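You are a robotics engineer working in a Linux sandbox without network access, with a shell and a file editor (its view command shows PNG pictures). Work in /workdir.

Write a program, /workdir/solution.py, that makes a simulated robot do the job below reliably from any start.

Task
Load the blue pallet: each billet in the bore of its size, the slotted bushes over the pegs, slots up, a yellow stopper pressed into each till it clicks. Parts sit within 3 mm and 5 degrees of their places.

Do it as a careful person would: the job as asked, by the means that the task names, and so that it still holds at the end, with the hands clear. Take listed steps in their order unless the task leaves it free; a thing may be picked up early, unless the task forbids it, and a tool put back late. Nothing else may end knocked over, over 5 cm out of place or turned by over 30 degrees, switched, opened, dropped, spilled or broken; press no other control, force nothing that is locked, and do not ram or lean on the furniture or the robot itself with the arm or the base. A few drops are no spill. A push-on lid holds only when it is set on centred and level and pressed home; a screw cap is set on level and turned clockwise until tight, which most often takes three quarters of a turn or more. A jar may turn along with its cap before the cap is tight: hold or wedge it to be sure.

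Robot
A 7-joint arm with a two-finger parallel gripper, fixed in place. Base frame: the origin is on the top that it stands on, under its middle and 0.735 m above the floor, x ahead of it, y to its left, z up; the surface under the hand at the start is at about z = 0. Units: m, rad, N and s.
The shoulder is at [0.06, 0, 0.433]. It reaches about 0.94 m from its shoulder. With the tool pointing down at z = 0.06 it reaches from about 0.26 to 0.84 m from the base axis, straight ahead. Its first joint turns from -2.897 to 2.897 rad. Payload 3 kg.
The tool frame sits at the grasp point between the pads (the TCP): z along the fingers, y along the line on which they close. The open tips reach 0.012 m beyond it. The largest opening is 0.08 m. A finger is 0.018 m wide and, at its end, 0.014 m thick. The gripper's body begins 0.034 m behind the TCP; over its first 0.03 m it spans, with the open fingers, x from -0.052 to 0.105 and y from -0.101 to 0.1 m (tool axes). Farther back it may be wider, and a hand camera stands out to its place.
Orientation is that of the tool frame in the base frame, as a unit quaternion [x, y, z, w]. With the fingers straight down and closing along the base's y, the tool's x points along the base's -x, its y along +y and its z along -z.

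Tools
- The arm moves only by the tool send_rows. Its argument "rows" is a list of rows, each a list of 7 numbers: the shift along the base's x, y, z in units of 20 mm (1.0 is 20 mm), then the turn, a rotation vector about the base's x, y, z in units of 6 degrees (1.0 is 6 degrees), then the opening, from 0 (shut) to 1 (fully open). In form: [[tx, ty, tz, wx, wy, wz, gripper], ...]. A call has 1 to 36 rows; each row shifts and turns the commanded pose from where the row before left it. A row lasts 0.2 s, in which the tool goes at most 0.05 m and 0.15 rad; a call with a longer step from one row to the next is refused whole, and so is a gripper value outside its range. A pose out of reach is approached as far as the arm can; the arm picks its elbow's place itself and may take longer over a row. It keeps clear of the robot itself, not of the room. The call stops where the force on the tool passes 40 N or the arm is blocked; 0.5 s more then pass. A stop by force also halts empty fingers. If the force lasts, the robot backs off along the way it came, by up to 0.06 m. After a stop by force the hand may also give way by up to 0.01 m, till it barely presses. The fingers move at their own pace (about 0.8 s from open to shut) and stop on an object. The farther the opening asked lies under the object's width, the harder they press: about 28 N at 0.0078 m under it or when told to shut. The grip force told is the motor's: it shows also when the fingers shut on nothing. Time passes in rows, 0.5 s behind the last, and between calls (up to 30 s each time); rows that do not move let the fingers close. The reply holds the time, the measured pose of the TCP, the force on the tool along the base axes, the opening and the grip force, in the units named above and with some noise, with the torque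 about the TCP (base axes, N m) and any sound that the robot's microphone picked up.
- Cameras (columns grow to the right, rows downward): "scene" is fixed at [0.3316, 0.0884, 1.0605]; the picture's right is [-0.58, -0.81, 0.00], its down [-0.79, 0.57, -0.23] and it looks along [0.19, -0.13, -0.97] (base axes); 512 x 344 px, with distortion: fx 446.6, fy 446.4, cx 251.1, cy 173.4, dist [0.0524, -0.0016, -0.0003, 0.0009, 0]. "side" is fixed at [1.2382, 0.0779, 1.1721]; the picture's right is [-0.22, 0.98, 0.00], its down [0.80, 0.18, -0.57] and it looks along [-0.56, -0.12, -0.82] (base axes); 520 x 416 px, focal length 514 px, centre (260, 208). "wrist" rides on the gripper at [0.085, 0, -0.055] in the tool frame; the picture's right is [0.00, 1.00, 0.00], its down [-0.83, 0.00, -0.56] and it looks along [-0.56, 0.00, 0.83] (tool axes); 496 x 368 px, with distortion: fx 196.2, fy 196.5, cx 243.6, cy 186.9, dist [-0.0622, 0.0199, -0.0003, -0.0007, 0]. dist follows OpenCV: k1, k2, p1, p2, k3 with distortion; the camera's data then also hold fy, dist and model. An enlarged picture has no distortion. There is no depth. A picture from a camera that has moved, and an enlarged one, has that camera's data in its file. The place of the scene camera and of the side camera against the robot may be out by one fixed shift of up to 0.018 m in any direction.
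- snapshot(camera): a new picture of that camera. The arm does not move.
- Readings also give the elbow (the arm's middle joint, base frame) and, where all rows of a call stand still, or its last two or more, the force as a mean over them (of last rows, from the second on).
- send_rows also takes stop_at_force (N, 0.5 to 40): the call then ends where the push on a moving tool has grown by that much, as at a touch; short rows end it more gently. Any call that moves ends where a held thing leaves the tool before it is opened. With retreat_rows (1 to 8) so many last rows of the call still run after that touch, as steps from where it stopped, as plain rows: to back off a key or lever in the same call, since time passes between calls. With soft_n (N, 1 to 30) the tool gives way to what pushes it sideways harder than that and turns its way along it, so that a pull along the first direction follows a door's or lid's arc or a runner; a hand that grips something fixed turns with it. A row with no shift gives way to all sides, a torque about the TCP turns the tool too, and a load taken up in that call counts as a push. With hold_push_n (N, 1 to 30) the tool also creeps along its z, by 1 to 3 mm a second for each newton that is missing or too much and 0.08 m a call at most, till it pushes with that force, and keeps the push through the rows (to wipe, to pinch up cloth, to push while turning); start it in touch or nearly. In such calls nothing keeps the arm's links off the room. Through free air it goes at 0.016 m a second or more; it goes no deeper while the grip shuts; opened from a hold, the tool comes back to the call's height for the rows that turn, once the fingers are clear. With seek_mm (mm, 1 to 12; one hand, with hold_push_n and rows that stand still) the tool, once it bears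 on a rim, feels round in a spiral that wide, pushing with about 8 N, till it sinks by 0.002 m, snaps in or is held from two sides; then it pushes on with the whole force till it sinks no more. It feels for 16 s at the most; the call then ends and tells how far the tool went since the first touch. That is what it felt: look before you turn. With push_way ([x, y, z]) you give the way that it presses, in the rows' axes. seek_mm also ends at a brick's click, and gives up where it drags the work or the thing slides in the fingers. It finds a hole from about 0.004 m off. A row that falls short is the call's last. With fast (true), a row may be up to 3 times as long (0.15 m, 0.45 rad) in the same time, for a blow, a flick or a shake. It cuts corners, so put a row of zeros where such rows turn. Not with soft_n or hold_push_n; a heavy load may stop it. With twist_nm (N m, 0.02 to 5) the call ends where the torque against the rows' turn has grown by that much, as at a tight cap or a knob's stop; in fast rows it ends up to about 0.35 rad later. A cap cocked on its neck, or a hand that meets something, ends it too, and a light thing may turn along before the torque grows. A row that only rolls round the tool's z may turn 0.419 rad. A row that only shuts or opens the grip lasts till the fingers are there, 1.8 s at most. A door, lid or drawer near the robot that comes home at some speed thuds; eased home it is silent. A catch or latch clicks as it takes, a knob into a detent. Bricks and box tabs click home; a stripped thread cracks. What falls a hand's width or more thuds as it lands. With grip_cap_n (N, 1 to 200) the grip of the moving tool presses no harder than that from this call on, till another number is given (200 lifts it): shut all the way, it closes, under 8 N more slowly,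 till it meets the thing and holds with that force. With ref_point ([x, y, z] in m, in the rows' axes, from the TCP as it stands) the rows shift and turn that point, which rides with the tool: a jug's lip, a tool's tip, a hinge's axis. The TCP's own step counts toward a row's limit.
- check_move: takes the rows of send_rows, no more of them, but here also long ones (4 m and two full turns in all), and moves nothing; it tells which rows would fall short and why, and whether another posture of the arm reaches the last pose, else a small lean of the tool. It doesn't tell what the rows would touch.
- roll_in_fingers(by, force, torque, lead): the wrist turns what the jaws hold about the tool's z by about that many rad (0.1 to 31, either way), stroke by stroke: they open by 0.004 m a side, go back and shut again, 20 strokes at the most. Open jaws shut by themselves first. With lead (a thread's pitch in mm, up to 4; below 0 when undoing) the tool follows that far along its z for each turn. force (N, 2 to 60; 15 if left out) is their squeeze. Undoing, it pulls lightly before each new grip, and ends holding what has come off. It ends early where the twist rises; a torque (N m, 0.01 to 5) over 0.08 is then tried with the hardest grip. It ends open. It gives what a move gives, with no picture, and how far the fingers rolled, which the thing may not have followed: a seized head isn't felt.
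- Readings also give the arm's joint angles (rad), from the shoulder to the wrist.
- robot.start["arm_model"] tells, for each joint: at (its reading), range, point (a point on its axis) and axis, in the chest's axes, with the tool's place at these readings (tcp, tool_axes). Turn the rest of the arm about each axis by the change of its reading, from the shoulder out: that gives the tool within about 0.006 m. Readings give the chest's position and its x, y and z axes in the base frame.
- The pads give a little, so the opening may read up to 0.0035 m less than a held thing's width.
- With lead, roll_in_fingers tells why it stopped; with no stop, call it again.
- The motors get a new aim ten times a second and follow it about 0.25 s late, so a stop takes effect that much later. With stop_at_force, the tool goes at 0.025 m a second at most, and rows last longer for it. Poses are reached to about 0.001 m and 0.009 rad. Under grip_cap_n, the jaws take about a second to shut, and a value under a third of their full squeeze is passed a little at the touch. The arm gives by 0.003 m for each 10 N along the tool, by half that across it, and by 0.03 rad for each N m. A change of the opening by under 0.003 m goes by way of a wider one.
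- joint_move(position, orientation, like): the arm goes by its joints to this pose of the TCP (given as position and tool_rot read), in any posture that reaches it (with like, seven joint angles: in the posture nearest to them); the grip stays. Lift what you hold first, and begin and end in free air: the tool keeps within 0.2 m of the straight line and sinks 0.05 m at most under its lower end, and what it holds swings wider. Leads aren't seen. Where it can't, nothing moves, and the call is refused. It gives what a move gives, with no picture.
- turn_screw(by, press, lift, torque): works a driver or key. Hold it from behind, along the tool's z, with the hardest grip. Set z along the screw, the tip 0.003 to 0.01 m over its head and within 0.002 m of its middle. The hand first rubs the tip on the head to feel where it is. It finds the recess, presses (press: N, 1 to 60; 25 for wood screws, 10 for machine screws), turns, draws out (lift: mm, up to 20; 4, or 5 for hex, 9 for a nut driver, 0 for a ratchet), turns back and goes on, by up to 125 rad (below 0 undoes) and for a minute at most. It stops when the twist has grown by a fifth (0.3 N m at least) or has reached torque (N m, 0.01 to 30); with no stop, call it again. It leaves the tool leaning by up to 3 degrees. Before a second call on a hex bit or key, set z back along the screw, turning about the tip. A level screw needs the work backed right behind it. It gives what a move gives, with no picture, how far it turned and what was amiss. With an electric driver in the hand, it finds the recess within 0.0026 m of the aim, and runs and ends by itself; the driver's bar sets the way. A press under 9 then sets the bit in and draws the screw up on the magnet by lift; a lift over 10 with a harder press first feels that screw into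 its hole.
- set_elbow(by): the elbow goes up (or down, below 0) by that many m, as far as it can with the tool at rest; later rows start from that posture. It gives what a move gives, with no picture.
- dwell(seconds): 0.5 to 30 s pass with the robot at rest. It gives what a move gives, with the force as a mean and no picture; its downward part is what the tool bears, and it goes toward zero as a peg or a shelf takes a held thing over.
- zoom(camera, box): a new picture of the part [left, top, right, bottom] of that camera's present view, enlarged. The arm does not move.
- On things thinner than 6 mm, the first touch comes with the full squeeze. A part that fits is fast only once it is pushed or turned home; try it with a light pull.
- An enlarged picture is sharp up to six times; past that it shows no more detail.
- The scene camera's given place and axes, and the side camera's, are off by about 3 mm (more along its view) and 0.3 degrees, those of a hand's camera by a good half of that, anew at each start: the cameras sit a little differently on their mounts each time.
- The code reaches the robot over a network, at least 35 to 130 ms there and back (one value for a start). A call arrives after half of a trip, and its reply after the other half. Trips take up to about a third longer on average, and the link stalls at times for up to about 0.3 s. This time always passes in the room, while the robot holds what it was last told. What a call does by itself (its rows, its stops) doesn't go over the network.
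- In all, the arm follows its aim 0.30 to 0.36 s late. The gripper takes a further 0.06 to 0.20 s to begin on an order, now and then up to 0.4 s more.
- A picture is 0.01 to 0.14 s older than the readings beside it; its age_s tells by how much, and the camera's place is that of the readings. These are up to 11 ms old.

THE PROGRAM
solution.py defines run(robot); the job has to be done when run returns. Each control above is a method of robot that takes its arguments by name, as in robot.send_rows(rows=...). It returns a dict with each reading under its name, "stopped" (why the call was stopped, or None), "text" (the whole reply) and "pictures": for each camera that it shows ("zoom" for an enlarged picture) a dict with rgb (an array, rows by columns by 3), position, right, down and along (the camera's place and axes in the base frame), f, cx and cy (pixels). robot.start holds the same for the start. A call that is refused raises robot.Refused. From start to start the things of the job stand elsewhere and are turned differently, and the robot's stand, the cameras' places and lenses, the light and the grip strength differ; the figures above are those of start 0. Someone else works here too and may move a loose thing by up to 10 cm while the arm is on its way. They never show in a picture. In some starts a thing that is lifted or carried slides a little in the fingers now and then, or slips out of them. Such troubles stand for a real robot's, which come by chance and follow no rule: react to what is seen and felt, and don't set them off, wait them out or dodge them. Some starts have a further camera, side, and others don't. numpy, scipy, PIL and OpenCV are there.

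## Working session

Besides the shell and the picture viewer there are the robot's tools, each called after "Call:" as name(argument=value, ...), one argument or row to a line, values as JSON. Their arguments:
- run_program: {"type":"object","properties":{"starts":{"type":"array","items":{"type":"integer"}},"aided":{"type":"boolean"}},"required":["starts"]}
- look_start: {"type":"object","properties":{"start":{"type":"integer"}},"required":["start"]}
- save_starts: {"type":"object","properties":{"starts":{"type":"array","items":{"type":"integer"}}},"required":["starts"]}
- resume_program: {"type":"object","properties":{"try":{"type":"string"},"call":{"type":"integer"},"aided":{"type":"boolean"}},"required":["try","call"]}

Start 0 reads:
time: 0.0
position: [0.4177, -0.2936, 0.3011]
tool_rot: [0.0, 1.0, 0.0, 0.0]
contact_force: [-0.5, -0.1, -1.1]
moment: [0.0, -0.02, -0.02]
width: 0.08
finger_force: 0.0
joint angles: [-0.686, -0.047, -0.002, 2.501, 0.0, 0.688, -0.688]
elbow: [0.1146, -0.044, 0.7532]
chest position: [-0.0001, 0.0001, 0.433]
chest axes: [[1.0, 0.0004, 0.0], [-0.0004, 1.0, 0.0], [0.0, 0.0, 1.0]]
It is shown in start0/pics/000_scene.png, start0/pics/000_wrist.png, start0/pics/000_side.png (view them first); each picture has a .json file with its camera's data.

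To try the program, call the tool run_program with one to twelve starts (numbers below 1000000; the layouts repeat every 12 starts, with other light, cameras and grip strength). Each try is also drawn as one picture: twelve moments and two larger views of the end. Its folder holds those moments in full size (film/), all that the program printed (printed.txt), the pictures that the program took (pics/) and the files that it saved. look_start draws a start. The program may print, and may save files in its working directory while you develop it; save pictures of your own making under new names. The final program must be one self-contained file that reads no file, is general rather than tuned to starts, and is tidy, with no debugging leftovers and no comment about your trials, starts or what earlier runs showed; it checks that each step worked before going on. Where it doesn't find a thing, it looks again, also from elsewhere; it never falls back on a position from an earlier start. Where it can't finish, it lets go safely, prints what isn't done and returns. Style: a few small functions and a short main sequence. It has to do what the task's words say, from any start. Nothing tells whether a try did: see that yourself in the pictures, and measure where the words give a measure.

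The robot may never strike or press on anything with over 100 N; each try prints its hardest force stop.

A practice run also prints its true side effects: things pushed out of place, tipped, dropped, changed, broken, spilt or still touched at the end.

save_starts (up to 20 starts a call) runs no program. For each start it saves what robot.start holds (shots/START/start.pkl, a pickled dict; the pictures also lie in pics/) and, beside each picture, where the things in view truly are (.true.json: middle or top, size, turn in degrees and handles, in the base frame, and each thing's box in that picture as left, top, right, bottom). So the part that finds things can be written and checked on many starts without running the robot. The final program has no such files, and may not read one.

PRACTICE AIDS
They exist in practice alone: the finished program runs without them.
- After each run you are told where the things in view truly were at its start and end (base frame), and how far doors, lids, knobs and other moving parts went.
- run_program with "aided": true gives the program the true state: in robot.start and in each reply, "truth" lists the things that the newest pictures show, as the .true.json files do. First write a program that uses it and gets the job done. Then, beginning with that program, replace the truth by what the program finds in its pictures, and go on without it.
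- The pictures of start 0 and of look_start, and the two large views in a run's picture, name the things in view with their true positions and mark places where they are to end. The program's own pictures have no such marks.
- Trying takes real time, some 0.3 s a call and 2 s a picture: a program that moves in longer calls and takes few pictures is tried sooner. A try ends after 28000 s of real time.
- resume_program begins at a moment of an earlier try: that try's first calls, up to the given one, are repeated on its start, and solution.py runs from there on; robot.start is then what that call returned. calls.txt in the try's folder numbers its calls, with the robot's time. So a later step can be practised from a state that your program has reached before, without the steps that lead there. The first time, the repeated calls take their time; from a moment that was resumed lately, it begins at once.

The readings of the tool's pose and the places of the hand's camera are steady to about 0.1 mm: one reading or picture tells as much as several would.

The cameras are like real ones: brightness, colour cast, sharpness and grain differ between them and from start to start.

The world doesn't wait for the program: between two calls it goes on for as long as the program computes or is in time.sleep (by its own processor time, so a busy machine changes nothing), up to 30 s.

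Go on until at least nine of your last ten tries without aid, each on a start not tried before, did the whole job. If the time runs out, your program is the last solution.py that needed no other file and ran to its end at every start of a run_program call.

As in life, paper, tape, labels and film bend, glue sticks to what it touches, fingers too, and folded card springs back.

```bash
cd /workdir; ls -laR . | head -50; cat start0/pics/*.json; nproc; free -g; python3 -c "import cv2, scipy, numpy; print(cv2.__version__, scipy.__version__, numpy.__version__)"
```

```text
.:
total 16
drwxr-xr-x  4 agent agent 4096 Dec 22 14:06 .
drwxr-xr-x 22 root  root  4096 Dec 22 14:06 ..
drwxr-xr-x  2 agent agent 4096 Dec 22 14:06 pics
drwxr-xr-x  3 agent agent 4096 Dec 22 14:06 start0

./pics:
total 8
drwxr-xr-x 2 agent agent 4096 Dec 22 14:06 .
drwxr-xr-x 4 agent agent 4096 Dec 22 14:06 ..

./start0:
total 12
drwxr-xr-x 3 agent agent 4096 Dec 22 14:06 .
drwxr-xr-x 4 agent agent 4096 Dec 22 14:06 ..
drwxr-xr-x 2 agent agent 4096 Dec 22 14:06 pics

./start0/pics:
total 840
drwxr-xr-x 2 agent agent   4096 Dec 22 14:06 .
drwxr-xr-x 3 agent agent   4096 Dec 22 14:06 ..
-rw-r--r-- 1 agent agent    275 Jan  1  1970 000_scene.json
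-rw-r--r-- 1 agent agent 251714 Jan  1  1970 000_scene.png
-rw-r--r-- 1 agent agent    198 Jan  1  1970 000_side.json
-rw-r--r-- 1 agent agent 324278 Jan  1  1970 000_side.png
-rw-r--r-- 1 agent agent    277 Jan  1  1970 000_wrist.json
-rw-r--r-- 1 agent agent 256287 Jan  1  1970 000_wrist.png
{"position": [0.3316, 0.0884, 1.0605], "right": [-0.5808, -0.8141, 0.0], "down": [-0.7921, 0.5651, -0.231], "along": [0.188, -0.1341, -0.973], "f": 446.6, "cx": 251.1, "cy": 173.4, "fy": 446.4, "dist": [0.0524, -0.0016, -0.0003, 0.0009, 0], "model": "radial", "age_s": 0.037}{"position": [1.2382, 0.0779, 1.1721], "right": [-0.2154, 0.9765, 0.0], "down": [0.8011, 0.1767, -0.5718], "along": [-0.5584, -0.1232, -0.8204], "f": 514.5, "cx": 260.0, "cy": 208.0, "age_s": 0.025}{"position": [0.3326, -0.2928, 0.3556], "right": [-0.0001, 1.0, 0.0002], "down": [0.8273, -0.0001, 0.5618], "along": [0.5618, 0.0002, -0.8273], "f": 196.2, "cx": 243.6, "cy": 186.9, "fy": 196.5, "dist": [-0.0622, 0.0199, -0.0003, -0.0007, 0], "model": "radial", "age_s": 0.038}2
               total        used        free      shared  buff/cache   available
Mem:               3           0           3           0           0           3
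Swap:              0           0           0
4.12.0 1.16.1 2.3.5
```

View /workdir/start0/pics/000_scene.png

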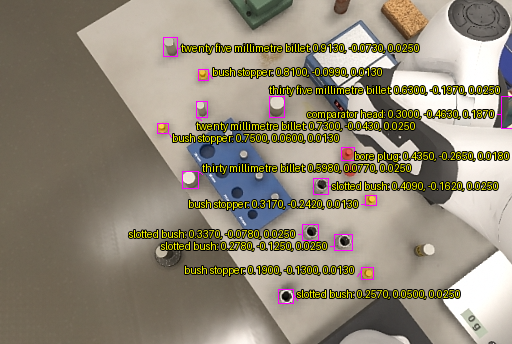

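View /workdir/start0/pics/000_wrist.png

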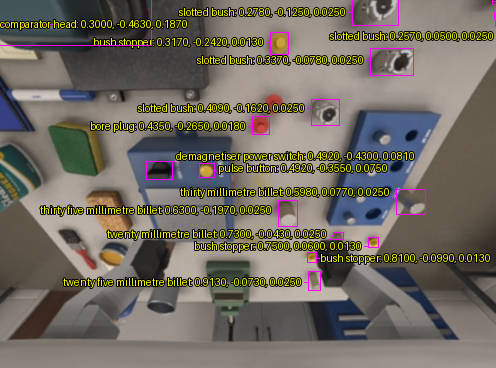

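View /workdir/start0/pics/000_side.png

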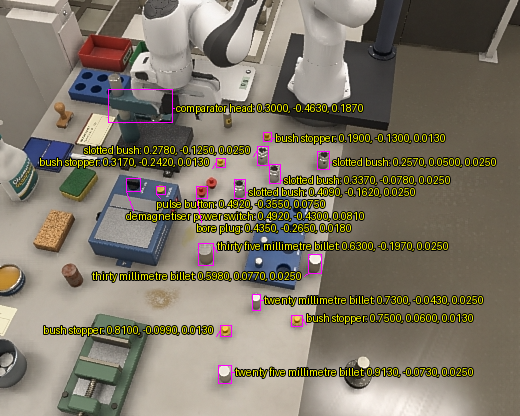

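Call:
save_starts(
  starts=[0,1,2,3,4,5,6,7,8,9,10,11,12,13,14,15,16,17,18,19],
)

```text
shots/0: start.pkl, pics/000_scene.true.json, pics/000_wrist.true.json, pics/000_side.true.json
shots/1: start.pkl, pics/000_scene.true.json, pics/000_wrist.true.json, pics/000_side.true.json
shots/2: start.pkl, pics/000_scene.true.json, pics/000_wrist.true.json, pics/000_side.true.json
shots/3: start.pkl, pics/000_scene.true.json, pics/000_wrist.true.json, pics/000_side.true.json
shots/4: start.pkl, pics/000_scene.true.json, pics/000_wrist.true.json, pics/000_side.true.json
shots/5: start.pkl, pics/000_scene.true.json, pics/000_wrist.true.json, pics/000_side.true.json
shots/6: start.pkl, pics/000_scene.true.json, pics/000_wrist.true.json, pics/000_side.true.json
shots/7: start.pkl, pics/000_scene.true.json, pics/000_wrist.true.json, pics/000_side.true.json
shots/8: start.pkl, pics/000_scene.true.json, pics/000_wrist.true.json, pics/000_side.true.json
shots/9: start.pkl, pics/000_scene.true.json, pics/000_wrist.true.json, pics/000_side.true.json
shots/10: start.pkl, pics/000_scene.true.json, pics/000_wrist.true.json, pics/000_side.true.json
shots/11: start.pkl, pics/000_scene.true.json, pics/000_wrist.true.json, pics/000_side.true.json
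shots/12: start.pkl, pics/000_scene.true.json, pics/000_wrist.true.json, pics/000_side.true.json
shots/13: start.pkl, pics/000_scene.true.json, pics/000_wrist.true.json, pics/000_side.true.json
shots/14: start.pkl, pics/000_scene.true.json, pics/000_wrist.true.json, pics/000_side.true.json
shots/15: start.pkl, pics/000_scene.true.json, pics/000_wrist.true.json, pics/000_side.true.json
shots/16: start.pkl, pics/000_scene.true.json, pics/000_wrist.true.json, pics/000_side.true.json
shots/17: start.pkl, pics/000_scene.true.json, pics/000_wrist.true.json, pics/000_side.true.json
shots/18: start.pkl, pics/000_scene.true.json, pics/000_wrist.true.json, pics/000_side.true.json
shots/19: start.pkl, pics/000_scene.true.json, pics/000_wrist.true.json, pics/000_side.true.json
```

```bash
cd /workdir; ls -R shots/0; cat shots/0/pics/000_scene.true.json; echo; python3 -c "
import pickle
s=pickle.load(open('shots/0/start.pkl','rb'))
for k,v in s.items():
    if k=='pictures':
        for c,p in v.items(): print(c,{a:(b if a!='rgb' else b.shape) for a,b in p.items()})
    else: print(k,repr(v))
"
```

```text
shots/0:
pics
start.pkl

shots/0/pics:
000_scene.json
000_scene.png
000_scene.true.json
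000_side.json
000_side.png
000_side.true.json
000_wrist.json
000_wrist.png
000_wrist.true.json
{"time_s": 0.0, "things": [{"name": "thirty five millimetre billet", "centre": [0.63, -0.197, 0.025], "size": [0.035, 0.035, 0.05], "yaw": 127.0, "tilt": 0, "foot_top_z": [0.0, 0.05], "box": [269, 96, 284, 117]}, {"name": "thirty millimetre billet", "centre": [0.598, 0.077, 0.025], "size": [0.03, 0.03, 0.05], "yaw": -43.0, "tilt": 0, "foot_top_z": [0.0, 0.05], "box": [182, 171, 198, 188]}, {"name": "twenty five millimetre billet", "centre": [0.913, -0.073, 0.025], "size": [0.025, 0.025, 0.05], "yaw": -50.0, "tilt": 0, "foot_top_z": [0.0, 0.05], "box": [163, 37, 177, 56]}, {"name": "twenty millimetre billet", "centre": [0.73, -0.043, 0.025], "size": [0.02, 0.02, 0.05], "yaw": -62.0, "tilt": 0, "foot_top_z": [0.0, 0.05], "box": [196, 101, 207, 117]}, {"name": "slotted bush", "centre": [0.409, -0.162, 0.025], "size": [0.03, 0.03, 0.05], "yaw": -119.0, "tilt": 0, "foot_top_z": [0.0, 0.05], "box": [313, 178, 328, 194]}, {"name": "slotted bush", "centre": [0.257, 0.05, 0.025], "size": [0.03, 0.03, 0.05], "yaw": -164.0, "tilt": 0, "foot_top_z": [0.0, 0.05], "box": [278, 289, 293, 303]}, {"name": "slotted bush", "centre": [0.278, -0.125, 0.025], "size": [0.03, 0.03, 0.05], "yaw": 91.0, "tilt": 0, "foot_top_z": [0.0, 0.05], "box": [334, 234, 352, 250]}, {"name": "slotted bush", "centre": [0.337, -0.078, 0.025], "size": [0.03, 0.03, 0.05], "yaw": 131.0, "tilt": 0, "foot_top_z": [0.0, 0.05], "box": [302, 224, 318, 240]}, {"name": "bush stopper", "centre": [0.81, -0.099, 0.013], "size": [0.026, 0.026, 0.025], "yaw": -14.0, "tilt": 0, "foot_top_z": [0.0, 0.025], "box": [198, 69, 208, 80]}, {"name": "bush stopper", "centre": [0.75, 0.06, 0.013], "size": [0.026, 0.026, 0.025], "yaw": -43.0, "tilt":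 0, "foot_top_z": [0.0, 0.025], "box": [157, 123, 168, 133]}, {"name": "bush stopper", "centre": [0.317, -0.242, 0.013], "size": [0.026, 0.026, 0.025], "yaw": 34.0, "tilt": 0, "foot_top_z": [0.0, 0.025], "box": [365, 195, 376, 205]}, {"name": "bush stopper", "centre": [0.19, -0.13, 0.013], "size": [0.026, 0.026, 0.025], "yaw": -112.0, "tilt": 0, "foot_top_z": [0.0, 0.025], "box": [361, 267, 373, 279]}, {"name": "comparator head", "centre": [0.3, -0.463, 0.187], "handles": [[0.3, -0.362, 0.19]], "moves": "slides", "axis": [0.0, 0.0, -1.0], "now": 0.0003, "shut_open": [0.0, 0.042], "box": [501, 96, 515, 128]}, {"name": "pulse button", "centre": [0.492, -0.355, 0.075], "handles": [[0.492, -0.355, 0.081]], "moves": "slides", "axis": [0.0, 0.0, -1.0], "now": -0.0, "shut_open": [0.0, 0.004]}, {"name": "demagnetiser power switch", "centre": [0.492, -0.43, 0.081], "handles": [[0.492, -0.43, 0.088]], "moves": "turns", "axis": [0.0, 0.0, -1.0], "pivot": [0.492, -0.43, 0.07], "now": 0.0, "shut_open": [0.0, 60.0]}, {"name": "bore plug", "centre": [0.435, -0.265, 0.018], "size": [0.03, 0.03, 0.036], "yaw": 90.0, "tilt": 0, "foot_top_z": [0.0, 0.036], "box": [341, 147, 354, 160]}]}
stopped None
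text 'time: 0.0\nposition: [0.4177, -0.2936, 0.3011]\ntool_rot: [0.0, 1.0, 0.0, 0.0]\ncontact_force: [-0.5, -0.1, -1.1]\nmoment: [0.0, -0.02, -0.02]\nwidth: 0.08\nfinger_force: 0.0\njoint angles: [-0.686, -0.047, -0.002, 2.501, 0.0, 0.688, -0.688]\nelbow: [0.1146, -0.044, 0.7532]\nchest position: [-0.0001, 0.0001, 0.433]\nchest axes: [[1.0, 0.0004, 0.0], [-0.0004, 1.0, 0.0], [0.0, 0.0, 1.0]]'
time 0.0
position [0.4177, -0.2936, 0.3011]
tool_rot [0.0, 1.0, 0.0, 0.0]
contact_force [-0.5, -0.1, -1.1]
moment [0.0, -0.02, -0.02]
width 0.08
finger_force 0.0
joint angles [-0.686, -0.047, -0.002, 2.501, 0.0, 0.688, -0.688]
elbow [0.1146, -0.044, 0.7532]
chest position [-0.0001, 0.0001, 0.433]
chest axes [[1.0, 0.0004, 0.0], [-0.0004, 1.0, 0.0], [0.0, 0.0, 1.0]]
scene {'position': array([0.3316, 0.0884, 1.0605]), 'right': array([-0.5808, -0.8141,  0.    ]), 'down': array([-0.7921,  0.5651, -0.231 ]), 'along': array([ 0.188 , -0.1341, -0.973 ]), 'f': 446.6, 'cx': 251.1, 'cy': 173.4, 'fy': 446.4, 'dist': array([ 0.0524, -0.0016, -0.0003,  0.0009,  0.    ]), 'model': 'radial', 'age_s': 0.037, 'rgb': (344, 512, 3)}
wrist {'position': array([ 0.3326, -0.2928,  0.3556]), 'right': array([-1.e-04,  1.e+00,  2.e-04]), 'down': array([ 8.273e-01, -1.000e-04,  5.618e-01]), 'along': array([ 5.618e-01,  2.000e-04, -8.273e-01]), 'f': 196.2, 'cx': 243.6, 'cy': 186.9, 'fy': 196.5, 'dist': array([-0.0622,  0.0199, -0.0003, -0.0007,  0.    ]), 'model': 'radial', 'age_s': 0.038, 'rgb': (368, 496, 3)}
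side {'position': array([1.2382, 0.0779, 1.1721]), 'right': array([-0.2154,  0.9765,  0.    ]), 'down': array([ 0.8011,  0.1767, -0.5718]), 'along': array([-0.5584, -0.1232, -0.8204]), 'f': 514.5, 'cx': 260.0, 'cy': 208.0, 'age_s': 0.025, 'rgb': (416, 520, 3)}
arm_model {'at': [-0.68609, -0.04747, -0.00175, 2.50175, -0.00017, 0.68731, -0.68818], 'range': [[-2.86234, 2.86234], [-1.72788, 1.72788], [-2.86234, 2.86234], [0.10472, 3.03687], [-2.86234, 2.86234], [-0.57596, 3.12414], [-3.64774, 2.07694]], 'point': [[0.06, 0.0, 0.0], [0.06, 0.0, 0.0], [0.0484, 0.0095, 0.3157], [0.1121, -0.0428, 0.3196], [0.3496, -0.238, 0.0751], [0.3496, -0.238, 0.0751], [0.4176, -0.2938, -0.0319]], 'axis': [[0.0, 0.0, 1.0], [0.6335, 0.7737, 0.0], [-0.0367, 0.0301, 0.9989], [0.6349, 0.7726, 0.0001], [0.4902, -0.4027, -0.773], [0.6348, 0.7727, 0.0], [0.0, -0.0001, -1.0]], 'slides': [False, False, False, False, False, False, False], 'tcp': [0.4176, -0.2938, -0.1319], 'tool_axes': [[-1.0, -0.0005, 0.0], [-0.0005, 1.0, -0.0001], [0.0, -0.0001, -1.0]]}
```

```bash
cd /workdir; mkdir -p dev; cat > dev/mont.py <<'E'
import pickle,cv2,numpy as np,sys
for cam in ['scene','side','wrist']:
    ims=[]
    for s in range(12):
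        st=pickle.load(open(f'shots/{s}/start.pkl','rb'))
        p=st['pictures'].get(cam)
        im=np.zeros((416,520,3),np.uint8)
        if p is not None:
            r=p['rgb']; print(s,cam,r.shape,np.round(p['position'],2),np.round(p['along'],2),p['f'],st['position'])
            r=cv2.resize(r,None,fx=min(520/r.shape[1],416/r.shape[0]),fy=min(520/r.shape[1],416/r.shape[0]))
            im[:r.shape[0],:r.shape[1]]=r[:416,:520,::-1]
        cv2.putText(im,str(s),(5,20),0,0.7,(0,255,255),2)
        ims.append(im)
    for k in range(2):
        cv2.imwrite(f'dev/m_{cam}{k}.png',np.vstack([np.hstack(ims[6*k+3*i:6*k+3*i+3]) for i in range(2)]))
E
python3 dev/mont.py
```

```text
0 scene (344, 512, 3) [0.33 0.09 1.06] [ 0.19 -0.13 -0.97] 446.6 [0.4177, -0.2936, 0.3011]
1 scene (344, 512, 3) [ 0.45 -0.12  1.03] [-0.18 -0.3  -0.94] 461.8 [0.1919, -0.4566, 0.2689]
2 scene (344, 512, 3) [ 0.66 -0.06  1.08] [-0.07  0.05 -1.  ] 392.9 [0.4645, 0.1396, 0.2656]
3 scene (344, 512, 3) [0.64 0.16 1.  ] [-0.25  0.19 -0.95] 416.4 [0.2745, 0.4633, 0.3402]
4 scene (344, 512, 3) [ 0.49 -0.26  1.35] [ 0.06  0.16 -0.99] 461.8 [0.4741, -0.103, 0.3336]
5 scene (344, 512, 3) [ 0.54 -0.15  1.02] [-0.11  0.18 -0.98] 380.7 [0.5106, 0.1462, 0.2982]
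6 scene (344, 512, 3) [0.45 0.2  0.94] [-0.02 -0.27 -0.96] 461.8 [0.4899, -0.1457, 0.28]
7 scene (344, 512, 3) [ 0.47 -0.09  0.94] [ 0.04  0.04 -1.  ] 461.8 [0.4271, 0.0526, 0.3441]
8 scene (344, 512, 3) [0.51 0.14 1.02] [-0.18  0.16 -0.97] 417.8 [0.2187, 0.3483, 0.2661]
9 scene (344, 512, 3) [0.64 0.19 1.03] [-0.19 -0.29 -0.94] 397.7 [0.4969, -0.1949, 0.2893]
10 scene (344, 512, 3) [ 0.53 -0.2   0.98] [-0.14  0.15 -0.98] 401.0 [0.4714, 0.1146, 0.3278]
11 scene (344, 512, 3) [ 0.58 -0.01  0.98] [-0.06 -0.02 -1.  ] 394.8 [0.4488, 0.2417, 0.3404]
0 side (416, 520, 3) [1.24 0.08 1.17] [-0.56 -0.12 -0.82] 514.5 [0.4177, -0.2936, 0.3011]
1 side (416, 520, 3) [ 0.71 -0.82  0.78] [-0.52  0.42 -0.75] 480.9 [0.1919, -0.4566, 0.2689]
2 side (416, 520, 3) [ 0.68 -0.81  0.68] [-0.1   0.81 -0.58] 565.9 [0.4645, 0.1396, 0.2656]
3 side (416, 520, 3) [1.2  0.56 1.05] [-0.66 -0.16 -0.74] 571.5 [0.2745, 0.4633, 0.3402]
4 side (416, 520, 3) [ 1.   -0.37  0.84] [-0.45  0.37 -0.81] 534.4 [0.4741, -0.103, 0.3336]
5 side (416, 520, 3) [-0.03 -0.5   0.77] [ 0.51  0.48 -0.71] 484.6 [0.5106, 0.1462, 0.2982]
6 side (416, 520, 3) [ 0.47 -0.69  0.63] [-0.04  0.79 -0.61] 571.5 [0.4899, -0.1457, 0.28]
7 side (416, 520, 3) [ 0.08 -0.71  0.95] [ 0.36  0.6  -0.72] 571.5 [0.4271, 0.0526, 0.3441]
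8 side (416, 520, 3) [1.04 0.73 1.07] [-0.56 -0.3  -0.77] 571.5 [0.2187, 0.3483, 0.2661]
9 side (416, 520, 3) [0.13 0.53 0.78] [ 0.37 -0.62 -0.69] 571.5 [0.4969, -0.1949, 0.2893]
10 side (416, 520, 3) [ 0.2  -0.69  0.66] [ 0.2   0.78 -0.6 ] 488.8 [0.4714, 0.1146, 0.3278]
11 side (416, 520, 3) [ 0.79 -0.6   0.65] [-0.32  0.72 -0.62] 478.8 [0.4488, 0.2417, 0.3404]
0 wrist (368, 496, 3) [ 0.33 -0.29  0.36] [ 0.56  0.   -0.83] 196.2 [0.4177, -0.2936, 0.3011]
1 wrist (368, 496, 3) [ 0.11 -0.46  0.32] [ 0.56 -0.   -0.83] 196.2 [0.1919, -0.4566, 0.2689]
2 wrist (368, 496, 3) [0.38 0.14 0.32] [ 0.56  0.   -0.83] 196.2 [0.4645, 0.1396, 0.2656]
3 wrist (368, 496, 3) [0.19 0.46 0.39] [ 0.56  0.   -0.83] 196.2 [0.2745, 0.4633, 0.3402]
4 wrist (368, 496, 3) [ 0.39 -0.1   0.39] [ 0.56 -0.   -0.83] 196.2 [0.4741, -0.103, 0.3336]
5 wrist (368, 496, 3) [0.43 0.15 0.35] [ 0.56  0.   -0.83] 196.2 [0.5106, 0.1462, 0.2982]
6 wrist (368, 496, 3) [ 0.4  -0.15  0.33] [ 0.56  0.   -0.83] 196.2 [0.4899, -0.1457, 0.28]
7 wrist (368, 496, 3) [0.34 0.05 0.4 ] [ 0.56  0.   -0.83] 196.2 [0.4271, 0.0526, 0.3441]
8 wrist (368, 496, 3) [0.13 0.35 0.32] [ 0.56  0.   -0.83] 196.2 [0.2187, 0.3483, 0.2661]
9 wrist (368, 496, 3) [ 0.41 -0.2   0.34] [ 0.56 -0.   -0.83] 196.2 [0.4969, -0.1949, 0.2893]
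10 wrist (368, 496, 3) [0.39 0.12 0.38] [ 0.56 -0.   -0.83] 196.2 [0.4714, 0.1146, 0.3278]
11 wrist (368, 496, 3) [0.36 0.24 0.39] [ 0.56  0.   -0.83] 196.2 [0.4488, 0.2417, 0.3404]
```

View /workdir/dev/m_scene0.png

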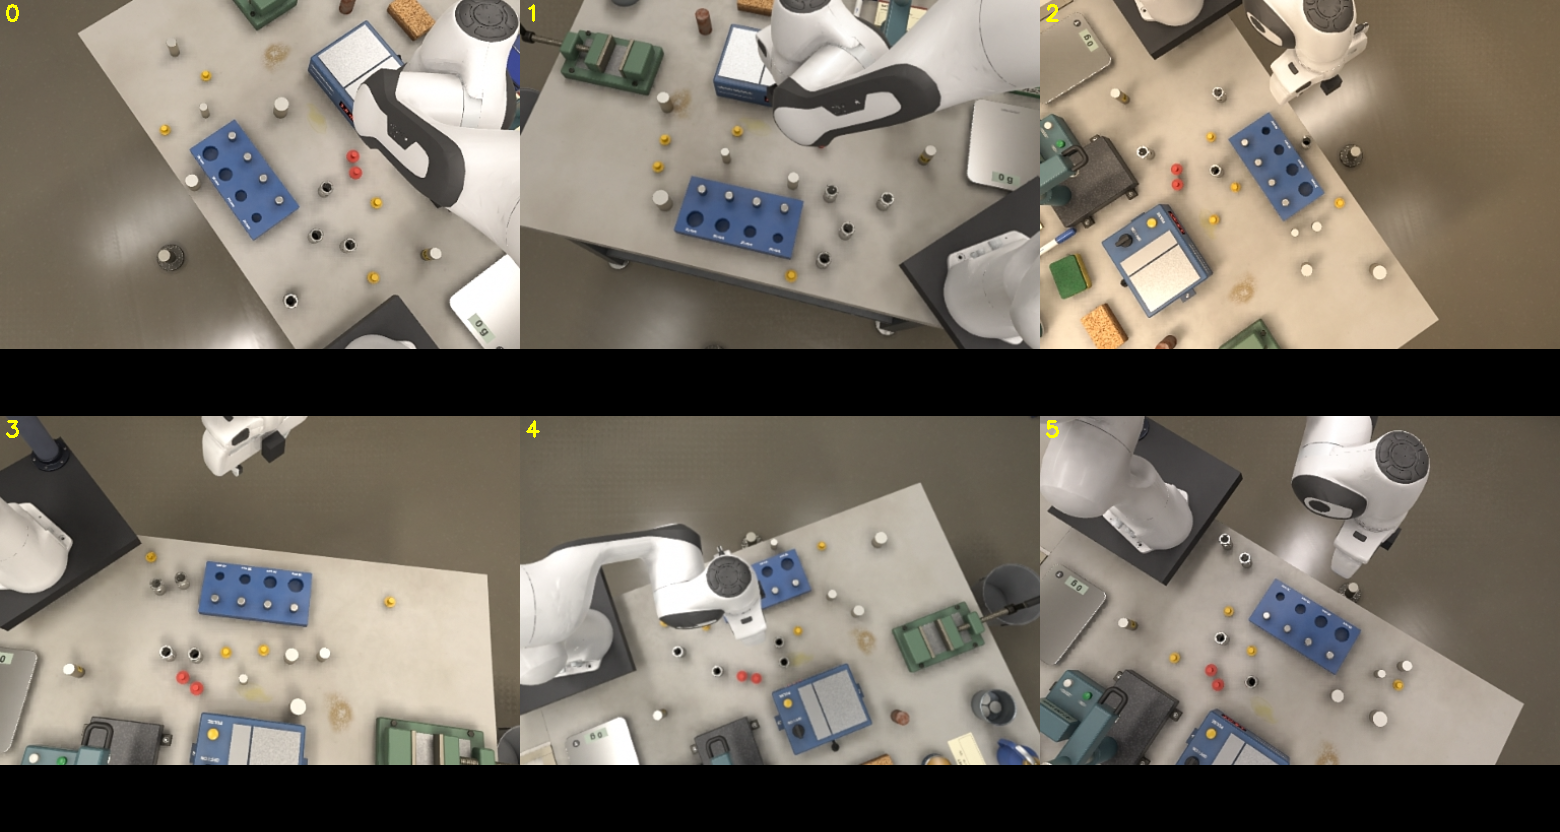

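View /workdir/dev/m_scene1.png

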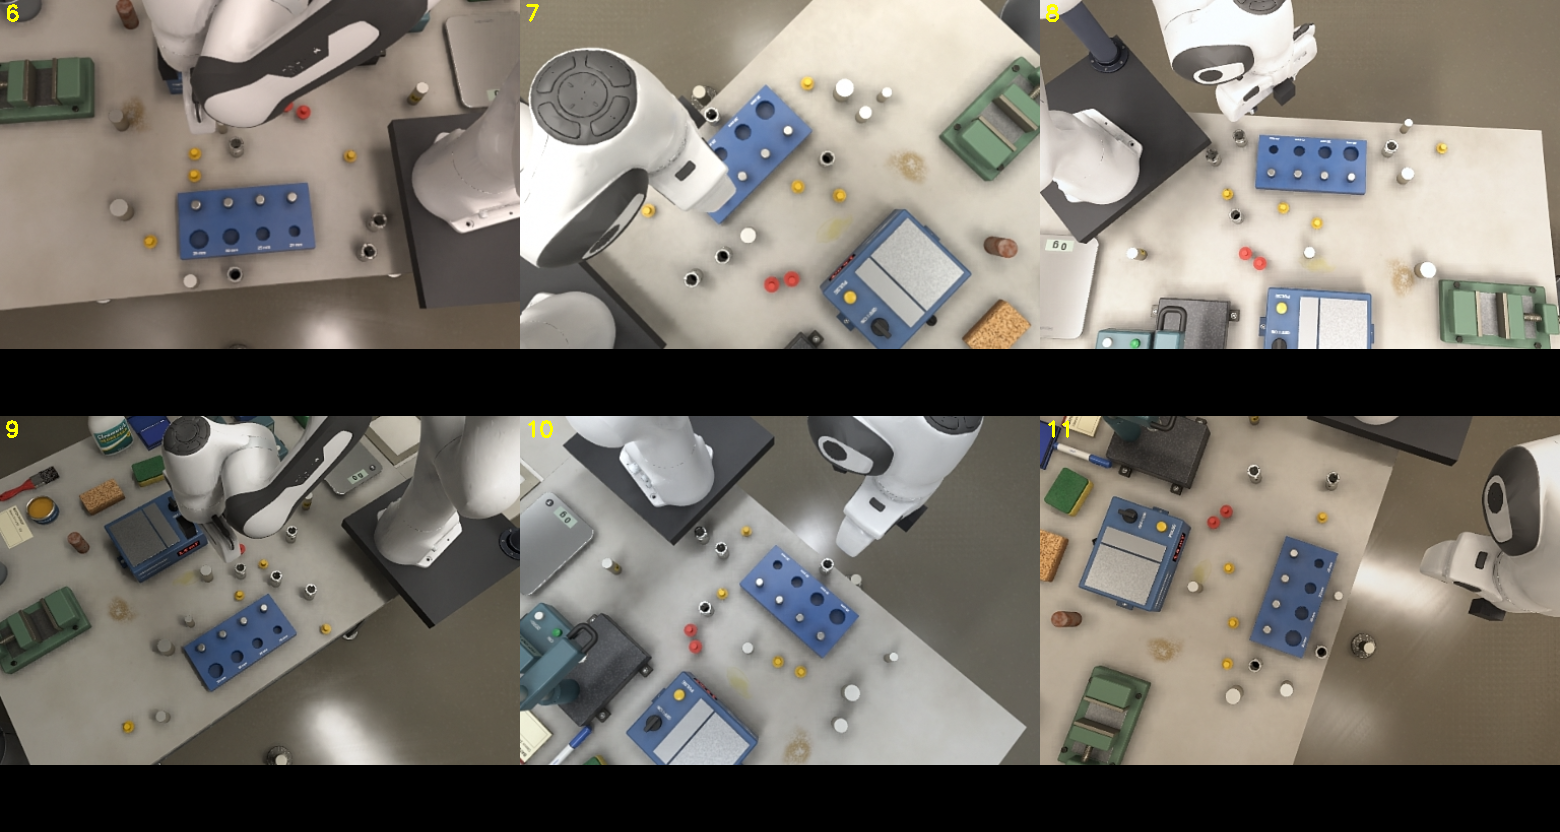

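```bash
cd /workdir; cat > dev/lst.py <<'E'
import json,glob,numpy as np,pickle
for s in range(20):
    T={}
    for f in glob.glob(f'shots/{s}/pics/*.true.json'):
        for t in json.load(open(f))['things']:
            T[(t['name'],tuple(t['centre']))]=t
    st=pickle.load(open(f'shots/{s}/start.pkl','rb'))
    print('--',s,list(st['pictures']))
    if s>=14: continue
    for k in sorted(T):
        t=T[k]
        if 'size' in t and 'plug' not in k[0]: print('   ',k[0][:14].ljust(14),k[1],'r=%.2f'%np.hypot(*k[1][:2]),t.get('tilt'))
    print('   other',[k for k in T if not any(w in k[0] for w in('billet','bush'))])
E
python3 dev/lst.py
```

```text
-- 0 ['scene', 'wrist', 'side']
    bush stopper   (0.19, -0.13, 0.013) r=0.23 0
    bush stopper   (0.317, -0.242, 0.013) r=0.40 0
    bush stopper   (0.75, 0.06, 0.013) r=0.75 0
    bush stopper   (0.81, -0.099, 0.013) r=0.82 0
    slotted bush   (0.257, 0.05, 0.025) r=0.26 0
    slotted bush   (0.278, -0.125, 0.025) r=0.30 0
    slotted bush   (0.337, -0.078, 0.025) r=0.35 0
    slotted bush   (0.409, -0.162, 0.025) r=0.44 0
    thirty five mi (0.63, -0.197, 0.025) r=0.66 0
    thirty millime (0.598, 0.077, 0.025) r=0.60 0
    twenty five mi (0.913, -0.073, 0.025) r=0.92 0
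    twenty millime (0.73, -0.043, 0.025) r=0.73 0
   other [('comparator head', (0.3, -0.463, 0.187)), ('pulse button', (0.492, -0.355, 0.075)), ('demagnetiser power switch', (0.492, -0.43, 0.081)), ('bore plug', (0.435, -0.265, 0.018))]
-- 1 ['scene', 'wrist', 'side']
    bush stopper   (0.262, -0.587, 0.013) r=0.64 0
    bush stopper   (0.336, -0.231, 0.013) r=0.41 0
    bush stopper   (0.419, -0.657, 0.013) r=0.78 0
    bush stopper   (0.464, -0.604, 0.013) r=0.76 0
    slotted bush   (0.074, -0.258, 0.025) r=0.27 0
    slotted bush   (0.165, -0.337, 0.025) r=0.38 0
    slotted bush   (0.184, -0.248, 0.025) r=0.31 0
    slotted bush   (0.262, -0.221, 0.025) r=0.34 0
    thirty five mi (0.491, -0.519, 0.025) r=0.71 0
    thirty millime (0.374, -0.737, 0.025) r=0.83 0
    twenty five mi (0.221, -0.406, 0.025) r=0.46 0
    twenty millime (0.319, -0.539, 0.025) r=0.63 0
   other [('pulse button', (0.097, -0.599, 0.075)), ('bore plug', (0.12, -0.495, 0.018)), ('bore plug', (0.11, -0.456, 0.018)), ('demagnetiser power switch', (0.044, -0.652, 0.081))]
-- 2 ['scene', 'wrist', 'side']
    bush stopper   (0.376, -0.125, 0.013) r=0.40 0
    bush stopper   (0.525, -0.144, 0.013) r=0.54 0
    bush stopper   (0.564, -0.237, 0.013) r=0.61 0
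    bush stopper   (0.713, 0.059, 0.013) r=0.72 0
    parts pallet   (0.54, -0.025, 0.026) r=0.54 0
    slotted bush   (0.298, -0.043, 0.025) r=0.30 0
    slotted bush   (0.322, -0.287, 0.025) r=0.43 0
    slotted bush   (0.464, -0.16, 0.025) r=0.49 0
    slotted bush   (0.533, 0.076, 0.025) r=0.54 0
    thirty five mi (0.908, 0.039, 0.025) r=0.91 0
    thirty millime (0.803, -0.108, 0.025) r=0.81 0
    twenty five mi (0.728, -0.026, 0.025) r=0.73 0
    twenty millime (0.709, -0.081, 0.025) r=0.71 0
   other [('parts pallet', (0.54, -0.025, 0.026))]
-- 3 ['scene', 'wrist', 'side']
    bush stopper   (0.162, 0.217, 0.013) r=0.27 0
    bush stopper   (0.469, 0.221, 0.013) r=0.52 0
    bush stopper   (0.519, 0.294, 0.013) r=0.60 0
    bush stopper   (0.613, 0.607, 0.013) r=0.86 0
    parts pallet   (0.4, 0.364, 0.026) r=0.54 0
    slotted bush   (0.243, 0.187, 0.025) r=0.31 0
    slotted bush   (0.267, 0.241, 0.025) r=0.36 0
    slotted bush   (0.392, 0.114, 0.025) r=0.41 0
    slotted bush   (0.435, 0.161, 0.025) r=0.46 0
    thirty five mi (0.665, 0.271, 0.025) r=0.72 0
    thirty millime (0.57, 0.332, 0.025) r=0.66 0
    twenty five mi (0.613, 0.393, 0.025) r=0.73 0
    twenty millime (0.545, 0.215, 0.025) r=0.59 0
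   other [('parts pallet', (0.4, 0.364, 0.026))]
-- 4 ['scene', 'wrist', 'side']
    bush stopper   (0.248, -0.023, 0.013) r=0.25 0
    bush stopper   (0.353, -0.076, 0.013) r=0.36 0
    bush stopper   (0.592, -0.184, 0.013) r=0.62 0
    bush stopper   (0.748, 0.023, 0.013) r=0.75 0
    parts pallet   (0.54, -0.025, 0.026) r=0.54 0
    slotted bush   (0.262, -0.12, 0.025) r=0.29 0
    slotted bush   (0.343, -0.208, 0.025) r=0.40 0
    slotted bush   (0.523, -0.251, 0.025) r=0.58 0
    slotted bush   (0.529, -0.196, 0.025) r=0.56 0
    thirty five mi (0.907, -0.024, 0.025) r=0.91 0
    thirty millime (0.767, -0.194, 0.025) r=0.79 0
    twenty five mi (0.717, -0.125, 0.025) r=0.73 0
    twenty millime (0.618, 0.074, 0.025) r=0.62 0
   other [('parts pallet', (0.54, -0.025, 0.026)), ('bore plug', (0.4, -0.245, 0.018)), ('bore plug', (0.435, -0.265, 0.018)), ('pulse button', (0.492, -0.355, 0.075))]
-- 5 ['scene', 'wrist', 'side']
    bush stopper   (0.252, -0.269, 0.013) r=0.37 0
    bush stopper   (0.301, -0.097, 0.013) r=0.32 0
    bush stopper   (0.409, -0.151, 0.013) r=0.44 0
    bush stopper   (0.767, -0.027, 0.013) r=0.77 0
    parts pallet   (0.49, -0.025, 0.026) r=0.49 0
    slotted bush   (0.194, 0.055, 0.025) r=0.20 0
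    slotted bush   (0.267, 0.039, 0.025) r=0.27 0
    slotted bush   (0.331, -0.165, 0.025) r=0.37 0
    slotted bush   (0.454, -0.214, 0.025) r=0.50 0
    thirty five mi (0.759, -0.123, 0.025) r=0.77 0
    thirty millime (0.648, -0.131, 0.025) r=0.66 0
    twenty five mi (0.754, 0.02, 0.025) r=0.75 0
    twenty millime (0.712, -0.029, 0.025) r=0.71 0
   other [('parts pallet', (0.49, -0.025, 0.026))]
-- 6 ['scene', 'wrist', 'side']
    bush stopper   (0.214, -0.093, 0.013) r=0.23 0
    bush stopper   (0.534, -0.124, 0.013) r=0.55 0
    bush stopper   (0.537, -0.077, 0.013) r=0.54 0
    bush stopper   (0.629, 0.049, 0.013) r=0.63 0
    parts pallet   (0.44, 0.025, 0.026) r=0.44 0
    slotted bush   (0.186, 0.051, 0.025) r=0.19 0
    slotted bush   (0.215, 0.108, 0.025) r=0.24 0
    slotted bush   (0.447, -0.127, 0.025) r=0.46 0
    slotted bush   (0.468, 0.129, 0.025) r=0.49 0
    thirty five mi (0.679, -0.015, 0.025) r=0.68 0
    thirty millime (0.684, -0.205, 0.025) r=0.71 0
    twenty five mi (0.551, 0.134, 0.025) r=0.57 0
    twenty millime (0.472, -0.176, 0.025) r=0.50 0
   other [('pulse button', (0.392, -0.305, 0.075)), ('bore plug', (0.335, -0.215, 0.018)), ('parts pallet', (0.44, 0.025, 0.026)), ('demagnetiser power switch', (0.392, -0.38, 0.081))]
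-- 7 ['scene', 'wrist', 'side']
    bush stopper   (0.28, 0.079, 0.013) r=0.29 0
    bush stopper   (0.522, -0.097, 0.013) r=0.53 0
    bush stopper   (0.567, -0.168, 0.013) r=0.59 0
    bush stopper   (0.683, 0.035, 0.013) r=0.68 0
    parts pallet   (0.49, 0.025, 0.026) r=0.49 0
    slotted bush   (0.254, -0.079, 0.025) r=0.27 0
    slotted bush   (0.325, -0.089, 0.025) r=0.34 0
    slotted bush   (0.501, 0.118, 0.025) r=0.51 0
    slotted bush   (0.598, -0.099, 0.025) r=0.61 0
    thirty five mi (0.718, -0.027, 0.025) r=0.72 0
    thirty millime (0.387, -0.095, 0.025) r=0.40 0
    twenty five mi (0.712, -0.089, 0.025) r=0.72 0
    twenty millime (0.769, -0.09, 0.025) r=0.77 0
   other [('parts pallet', (0.49, 0.025, 0.026)), ('bore plug', (0.35, -0.195, 0.018)), ('bore plug', (0.385, -0.215, 0.018)), ('pulse button', (0.442, -0.305, 0.075))]
-- 8 ['scene', 'wrist', 'side']
    bush stopper   (0.249, 0.167, 0.013) r=0.30 0
    bush stopper   (0.362, 0.244, 0.013) r=0.44 0
    bush stopper   (0.442, 0.279, 0.013) r=0.52 0
    bush stopper   (0.508, 0.63, 0.013) r=0.81 0
    parts pallet   (0.329, 0.364, 0.026) r=0.49 0
    slotted bush   (0.162, 0.198, 0.025) r=0.26 0
    slotted bush   (0.167, 0.278, 0.025) r=0.32 0
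    slotted bush   (0.308, 0.149, 0.025) r=0.34 0
    slotted bush   (0.426, 0.529, 0.025) r=0.68 0
    thirty five mi (0.68, 0.386, 0.025) r=0.78 0
    thirty millime (0.499, 0.509, 0.025) r=0.71 0
    twenty five mi (0.482, 0.219, 0.025) r=0.53 0
    twenty millime (0.412, 0.599, 0.025) r=0.73 0
   other [('parts pallet', (0.329, 0.364, 0.026)), ('bore plug', (0.385, 0.11, 0.018)), ('bore plug', (0.424, 0.12, 0.018)), ('pulse button', (0.528, 0.097, 0.075))]
-- 9 ['scene', 'wrist', 'side']
    bush stopper   (0.338, 0.07, 0.013) r=0.35 0
    bush stopper   (0.369, -0.173, 0.013) r=0.41 0
    bush stopper   (0.474, -0.133, 0.013) r=0.49 0
    bush stopper   (0.875, -0.001, 0.013) r=0.88 0
    slotted bush   (0.258, -0.199, 0.025) r=0.33 0
    slotted bush   (0.317, -0.031, 0.025) r=0.32 0
    slotted bush   (0.369, -0.113, 0.025) r=0.39 0
    slotted bush   (0.436, -0.185, 0.025) r=0.47 0
    thirty five mi (0.706, -0.114, 0.025) r=0.72 0
    thirty millime (0.516, -0.229, 0.025) r=0.56 0
    twenty five mi (0.793, 0.028, 0.025) r=0.79 0
    twenty millime (0.622, -0.139, 0.025) r=0.64 0
   other [('pulse button', (0.492, -0.355, 0.075)), ('bore plug', (0.435, -0.265, 0.018)), ('bore plug', (0.4, -0.245, 0.018)), ('demagnetiser power switch', (0.492, -0.43, 0.081))]
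-- 10 ['scene', 'wrist', 'side']
    bush stopper   (0.229, 0.021, 0.013) r=0.23 0
    bush stopper   (0.293, -0.133, 0.013) r=0.32 0
    bush stopper   (0.499, -0.163, 0.013) r=0.52 0
    bush stopper   (0.553, -0.146, 0.013) r=0.57 0
    parts pallet   (0.44, -0.025, 0.026) r=0.44 0
    slotted bush   (0.161, -0.062, 0.025) r=0.17 0
    slotted bush   (0.224, -0.057, 0.025) r=0.23 0
    slotted bush   (0.295, -0.185, 0.025) r=0.35 0
    slotted bush   (0.436, 0.079, 0.025) r=0.44 0
    thirty five mi (0.664, -0.107, 0.025) r=0.67 0
    thirty millime (0.689, -0.175, 0.025) r=0.71 0
    twenty five mi (0.429, -0.187, 0.025) r=0.47 0
    twenty millime (0.683, 0.014, 0.025) r=0.68 0
   other [('parts pallet', (0.44, -0.025, 0.026))]
-- 11 ['scene', 'wrist', 'side']
    bush stopper   (0.336, -0.024, 0.013) r=0.34 0
    bush stopper   (0.526, -0.195, 0.013) r=0.56 0
    bush stopper   (0.646, -0.141, 0.013) r=0.66 0
    bush stopper   (0.741, -0.122, 0.013) r=0.75 0
    parts pallet   (0.54, -0.025, 0.026) r=0.54 0
    slotted bush   (0.25, -0.029, 0.025) r=0.25 0
    slotted bush   (0.295, -0.209, 0.025) r=0.36 0
    slotted bush   (0.641, 0.076, 0.025) r=0.65 0
    slotted bush   (0.719, -0.057, 0.025) r=0.72 0
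    thirty five mi (0.798, -0.08, 0.025) r=0.80 0
    thirty millime (0.747, 0.028, 0.025) r=0.75 0
    twenty five mi (0.595, -0.251, 0.025) r=0.65 0
    twenty millime (0.506, 0.071, 0.025) r=0.51 0
   other [('parts pallet', (0.54, -0.025, 0.026))]
-- 12 ['scene', 'wrist', 'side']
    bush stopper   (0.19, -0.13, 0.013) r=0.23 0
    bush stopper   (0.317, -0.242, 0.013) r=0.40 0
    bush stopper   (0.75, 0.06, 0.013) r=0.75 0
    bush stopper   (0.81, -0.099, 0.013) r=0.82 0
    slotted bush   (0.257, 0.05, 0.025) r=0.26 0
    slotted bush   (0.278, -0.125, 0.025) r=0.30 0
    slotted bush   (0.337, -0.078, 0.025) r=0.35 0
    slotted bush   (0.409, -0.162, 0.025) r=0.44 0
    thirty five mi (0.63, -0.197, 0.025) r=0.66 0
    thirty millime (0.598, 0.077, 0.025) r=0.60 0
    twenty five mi (0.913, -0.073, 0.025) r=0.92 0
    twenty millime (0.73, -0.043, 0.025) r=0.73 0
   other [('comparator head', (0.3, -0.463, 0.187)), ('pulse button', (0.492, -0.355, 0.075)), ('demagnetiser power switch', (0.492, -0.43, 0.081)), ('bore plug', (0.435, -0.265, 0.018))]
-- 13 ['scene', 'wrist', 'side']
    bush stopper   (0.262, -0.587, 0.013) r=0.64 0
    bush stopper   (0.336, -0.231, 0.013) r=0.41 0
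    bush stopper   (0.419, -0.657, 0.013) r=0.78 0
    bush stopper   (0.464, -0.604, 0.013) r=0.76 0
    parts pallet   (0.364, -0.4, 0.026) r=0.54 0
    slotted bush   (0.074, -0.258, 0.025) r=0.27 0
    slotted bush   (0.165, -0.337, 0.025) r=0.38 0
    slotted bush   (0.184, -0.248, 0.025) r=0.31 0
    slotted bush   (0.262, -0.221, 0.025) r=0.34 0
    thirty five mi (0.491, -0.519, 0.025) r=0.71 0
    thirty millime (0.374, -0.737, 0.025) r=0.83 0
    twenty five mi (0.221, -0.406, 0.025) r=0.46 0
    twenty millime (0.319, -0.539, 0.025) r=0.63 0
   other [('parts pallet', (0.364, -0.4, 0.026))]
-- 14 ['scene', 'wrist', 'side']
-- 15 ['scene', 'wrist', 'side']
-- 16 ['scene', 'wrist', 'side']
-- 17 ['scene', 'wrist', 'side']
-- 18 ['scene', 'wrist', 'side']
-- 19 ['scene', 'wrist', 'side']
```

Call:
look_start(
  start=3,
)

```text
time: 0.0
position: [0.2745, 0.4633, 0.3402]
tool_rot: [0.0, 1.0, 0.0, 0.0]
contact_force: [-0.4, -0.4, 0.2]
moment: [0.03, -0.05, 0.04]
width: 0.0802
finger_force: 0.1
joint angles: [1.134, 0.009, 0.003, 2.311, 0.0, 0.822, 1.138]
elbow: [0.0949, 0.0768, 0.7471]
chest position: [-0.0, -0.0, 0.4329]
chest axes: [[1.0, 0.0, 0.0], [0.0, 1.0, 0.0], [0.0, 0.0, 1.0]]
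pictures: runs/002_start3/pics/000_scene.png, runs/002_start3/pics/000_wrist.png, runs/002_start3/pics/000_side.png
```

```bash
cd /workdir; grep -ho '{"name": "parts pallet"[^}]*}' shots/*/pics/*.true.json | sort | uniq -c | cut -c1-400 | head -30; python3 -c "
import cv2
im=cv2.imread('runs/002_start3/pics/000_scene.png'); cv2.imwrite('dev/a.png',cv2.resize(im,None,fx=3,fy=3,interpolation=cv2.INTER_CUBIC))
im=cv2.imread('shots/2/pics/000_side.png'); cv2.imwrite('dev/b.png',cv2.resize(im,None,fx=2.5,fy=2.5,interpolation=cv2.INTER_CUBIC))
"
```

```text
      1 {"name": "parts pallet", "centre": [0.329, 0.364, 0.026], "size": [0.26, 0.13, 0.052], "yaw": -135.0, "tilt": 0, "foot_top_z": [0.0, 0.052], "box": [171, 101, 321, 237]}
      1 {"name": "parts pallet", "centre": [0.329, 0.364, 0.026], "size": [0.26, 0.13, 0.052], "yaw": -135.0, "tilt": 0, "foot_top_z": [0.0, 0.052], "box": [212, 132, 322, 192]}
      1 {"name": "parts pallet", "centre": [0.329, 0.364, 0.026], "size": [0.26, 0.13, 0.052], "yaw": -135.0, "tilt": 0, "foot_top_z": [0.0, 0.052], "box": [222, 174, 310, 279]}
      1 {"name": "parts pallet", "centre": [0.364, -0.4, 0.026], "size": [0.26, 0.13, 0.052], "yaw": 135.0, "tilt": 0, "foot_top_z": [0.0, 0.052], "box": [-20, -9, 125, 142]}
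      1 {"name": "parts pallet", "centre": [0.364, -0.4, 0.026], "size": [0.26, 0.13, 0.052], "yaw": 135.0, "tilt": 0, "foot_top_z": [0.0, 0.052], "box": [246, 153, 313, 235]}
      1 {"name": "parts pallet", "centre": [0.364, -0.4, 0.026], "size": [0.26, 0.13, 0.052], "yaw": 135.0, "tilt": 0, "foot_top_z": [0.0, 0.052], "box": [254, 183, 383, 275]}
      1 {"name": "parts pallet", "centre": [0.4, 0.364, 0.026], "size": [0.26, 0.13, 0.052], "yaw": -135.0, "tilt": 0, "foot_top_z": [0.0, 0.052], "box": [130, 102, 261, 218]}
      1 {"name": "parts pallet", "centre": [0.4, 0.364, 0.026], "size": [0.26, 0.13, 0.052], "yaw": -135.0, "tilt": 0, "foot_top_z": [0.0, 0.052], "box": [195, 143, 307, 208]}
      1 {"name": "parts pallet", "centre": [0.4, 0.364, 0.026], "size": [0.26, 0.13, 0.052], "yaw": -135.0, "tilt": 0, "foot_top_z": [0.0, 0.052], "box": [212, 193, 318, 297]}
      1 {"name": "parts pallet", "centre": [0.44, -0.025, 0.026], "size": [0.26, 0.13, 0.052], "yaw": 180.0, "tilt": 0, "foot_top_z": [0.0, 0.052], "box": [216, 127, 334, 239]}
      1 {"name": "parts pallet", "centre": [0.44, -0.025, 0.026], "size": [0.26, 0.13, 0.052], "yaw": 180.0, "tilt": 0, "foot_top_z": [0.0, 0.052], "box": [229, 224, 379, 300]}
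      1 {"name": "parts pallet", "centre": [0.44, -0.025, 0.026], "size": [0.26, 0.13, 0.052], "yaw": 180.0, "tilt": 0, "foot_top_z": [0.0, 0.052], "box": [91, -3, 210, 164]}
      1 {"name": "parts pallet", "centre": [0.44, 0.025, 0.026], "size": [0.26, 0.13, 0.052], "yaw": -180.0, "tilt": 0, "foot_top_z": [0.0, 0.052], "box": [175, 180, 310, 256]}
      1 {"name": "parts pallet", "centre": [0.44, 0.025, 0.026], "size": [0.26, 0.13, 0.052], "yaw": -180.0, "tilt": 0, "foot_top_z": [0.0, 0.052], "box": [179, 202, 347, 270]}
      1 {"name": "parts pallet", "centre": [0.44, 0.025, 0.026], "size": [0.26, 0.13, 0.052], "yaw": -180.0, "tilt": 0, "foot_top_z": [0.0, 0.052], "box": [298, -3, 444, 168]}
      1 {"name": "parts pallet", "centre": [0.49, -0.025, 0.026], "size": [0.26, 0.13, 0.052], "yaw": -180.0, "tilt": 0, "foot_top_z": [0.0, 0.052], "box": [165, 222, 291, 291]}
      1 {"name": "parts pallet", "centre": [0.49, -0.025, 0.026], "size": [0.26, 0.13, 0.052], "yaw": -180.0, "tilt": 0, "foot_top_z": [0.0, 0.052], "box": [172, 28, 265, 181]}
      1 {"name": "parts pallet", "centre": [0.49, -0.025, 0.026], "size": [0.26, 0.13, 0.052], "yaw": -180.0, "tilt": 0, "foot_top_z": [0.0, 0.052], "box": [196, 133, 294, 222]}
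      1 {"name": "parts pallet", "centre": [0.49, -0.025, 0.026], "size": [0.26, 0.13, 0.052], "yaw": -180.0, "tilt": 0, "foot_top_z": [0.0, 0.052], "box": [198, 167, 327, 270]}
      1 {"name": "parts pallet", "centre": [0.49, -0.025, 0.026], "size": [0.26, 0.13, 0.052], "yaw": -180.0, "tilt": 0, "foot_top_z": [0.0, 0.052], "box": [205, 160, 316, 255]}
      1 {"name": "parts pallet", "centre": [0.49, -0.025, 0.026], "size": [0.26, 0.13, 0.052], "yaw": -180.0, "tilt": 0, "foot_top_z": [0.0, 0.052], "box": [55, 0, 194, 178]}
      1 {"name": "parts pallet", "centre": [0.49, 0.025, 0.026], "size": [0.26, 0.13, 0.052], "yaw": -180.0, "tilt": 0, "foot_top_z": [0.0, 0.052], "box": [184, 83, 288, 221]}
      1 {"name": "parts pallet", "centre": [0.49, 0.025, 0.026], "size": [0.26, 0.13, 0.052], "yaw": -180.0, "tilt": 0, "foot_top_z": [0.0, 0.052], "box": [185, 186, 318, 276]}
      1 {"name": "parts pallet", "centre": [0.49, 0.025, 0.026], "size": [0.26, 0.13, 0.052], "yaw": -180.0, "tilt": 0, "foot_top_z": [0.0, 0.052], "box": [188, 68, 267, 195]}
      1 {"name": "parts pallet", "centre": [0.54, -0.025, 0.026], "size": [0.26, 0.13, 0.052], "yaw": -180.0, "tilt": 0, "foot_top_z": [0.0, 0.052], "box": [153, 216, 306, 283]}
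      1 {"name": "parts pallet", "centre": [0.54, -0.025, 0.026], "size": [0.26, 0.13, 0.052], "yaw": -180.0, "tilt": 0, "foot_top_z": [0.0, 0.052], "box": [178, 152, 321, 283]}
      1 {"name": "parts pallet", "centre": [0.54, -0.025, 0.026], "size": [0.26, 0.13, 0.052], "yaw": -180.0, "tilt": 0, "foot_top_z": [0.0, 0.052], "box": [185, 110, 280, 218]}
      1 {"name": "parts pallet", "centre": [0.54, -0.025, 0.026], "size": [0.26, 0.13, 0.052], "yaw": -180.0, "tilt": 0, "foot_top_z": [0.0, 0.052], "box": [200, 130, 287, 204]}
      1 {"name": "parts pallet", "centre": [0.54, -0.025, 0.026], "size": [0.26, 0.13, 0.052], "yaw": -180.0, "tilt": 0, "foot_top_z": [0.0, 0.052], "box": [249, 70, 334, 200]}
      1 {"name": "parts pallet", "centre": [0.54, -0.025, 0.026], "size": [0.26, 0.13, 0.052], "yaw": -180.0, "tilt": 0, "foot_top_z": [0.0, 0.052], "box": [73, 80, 198, 224]}
```

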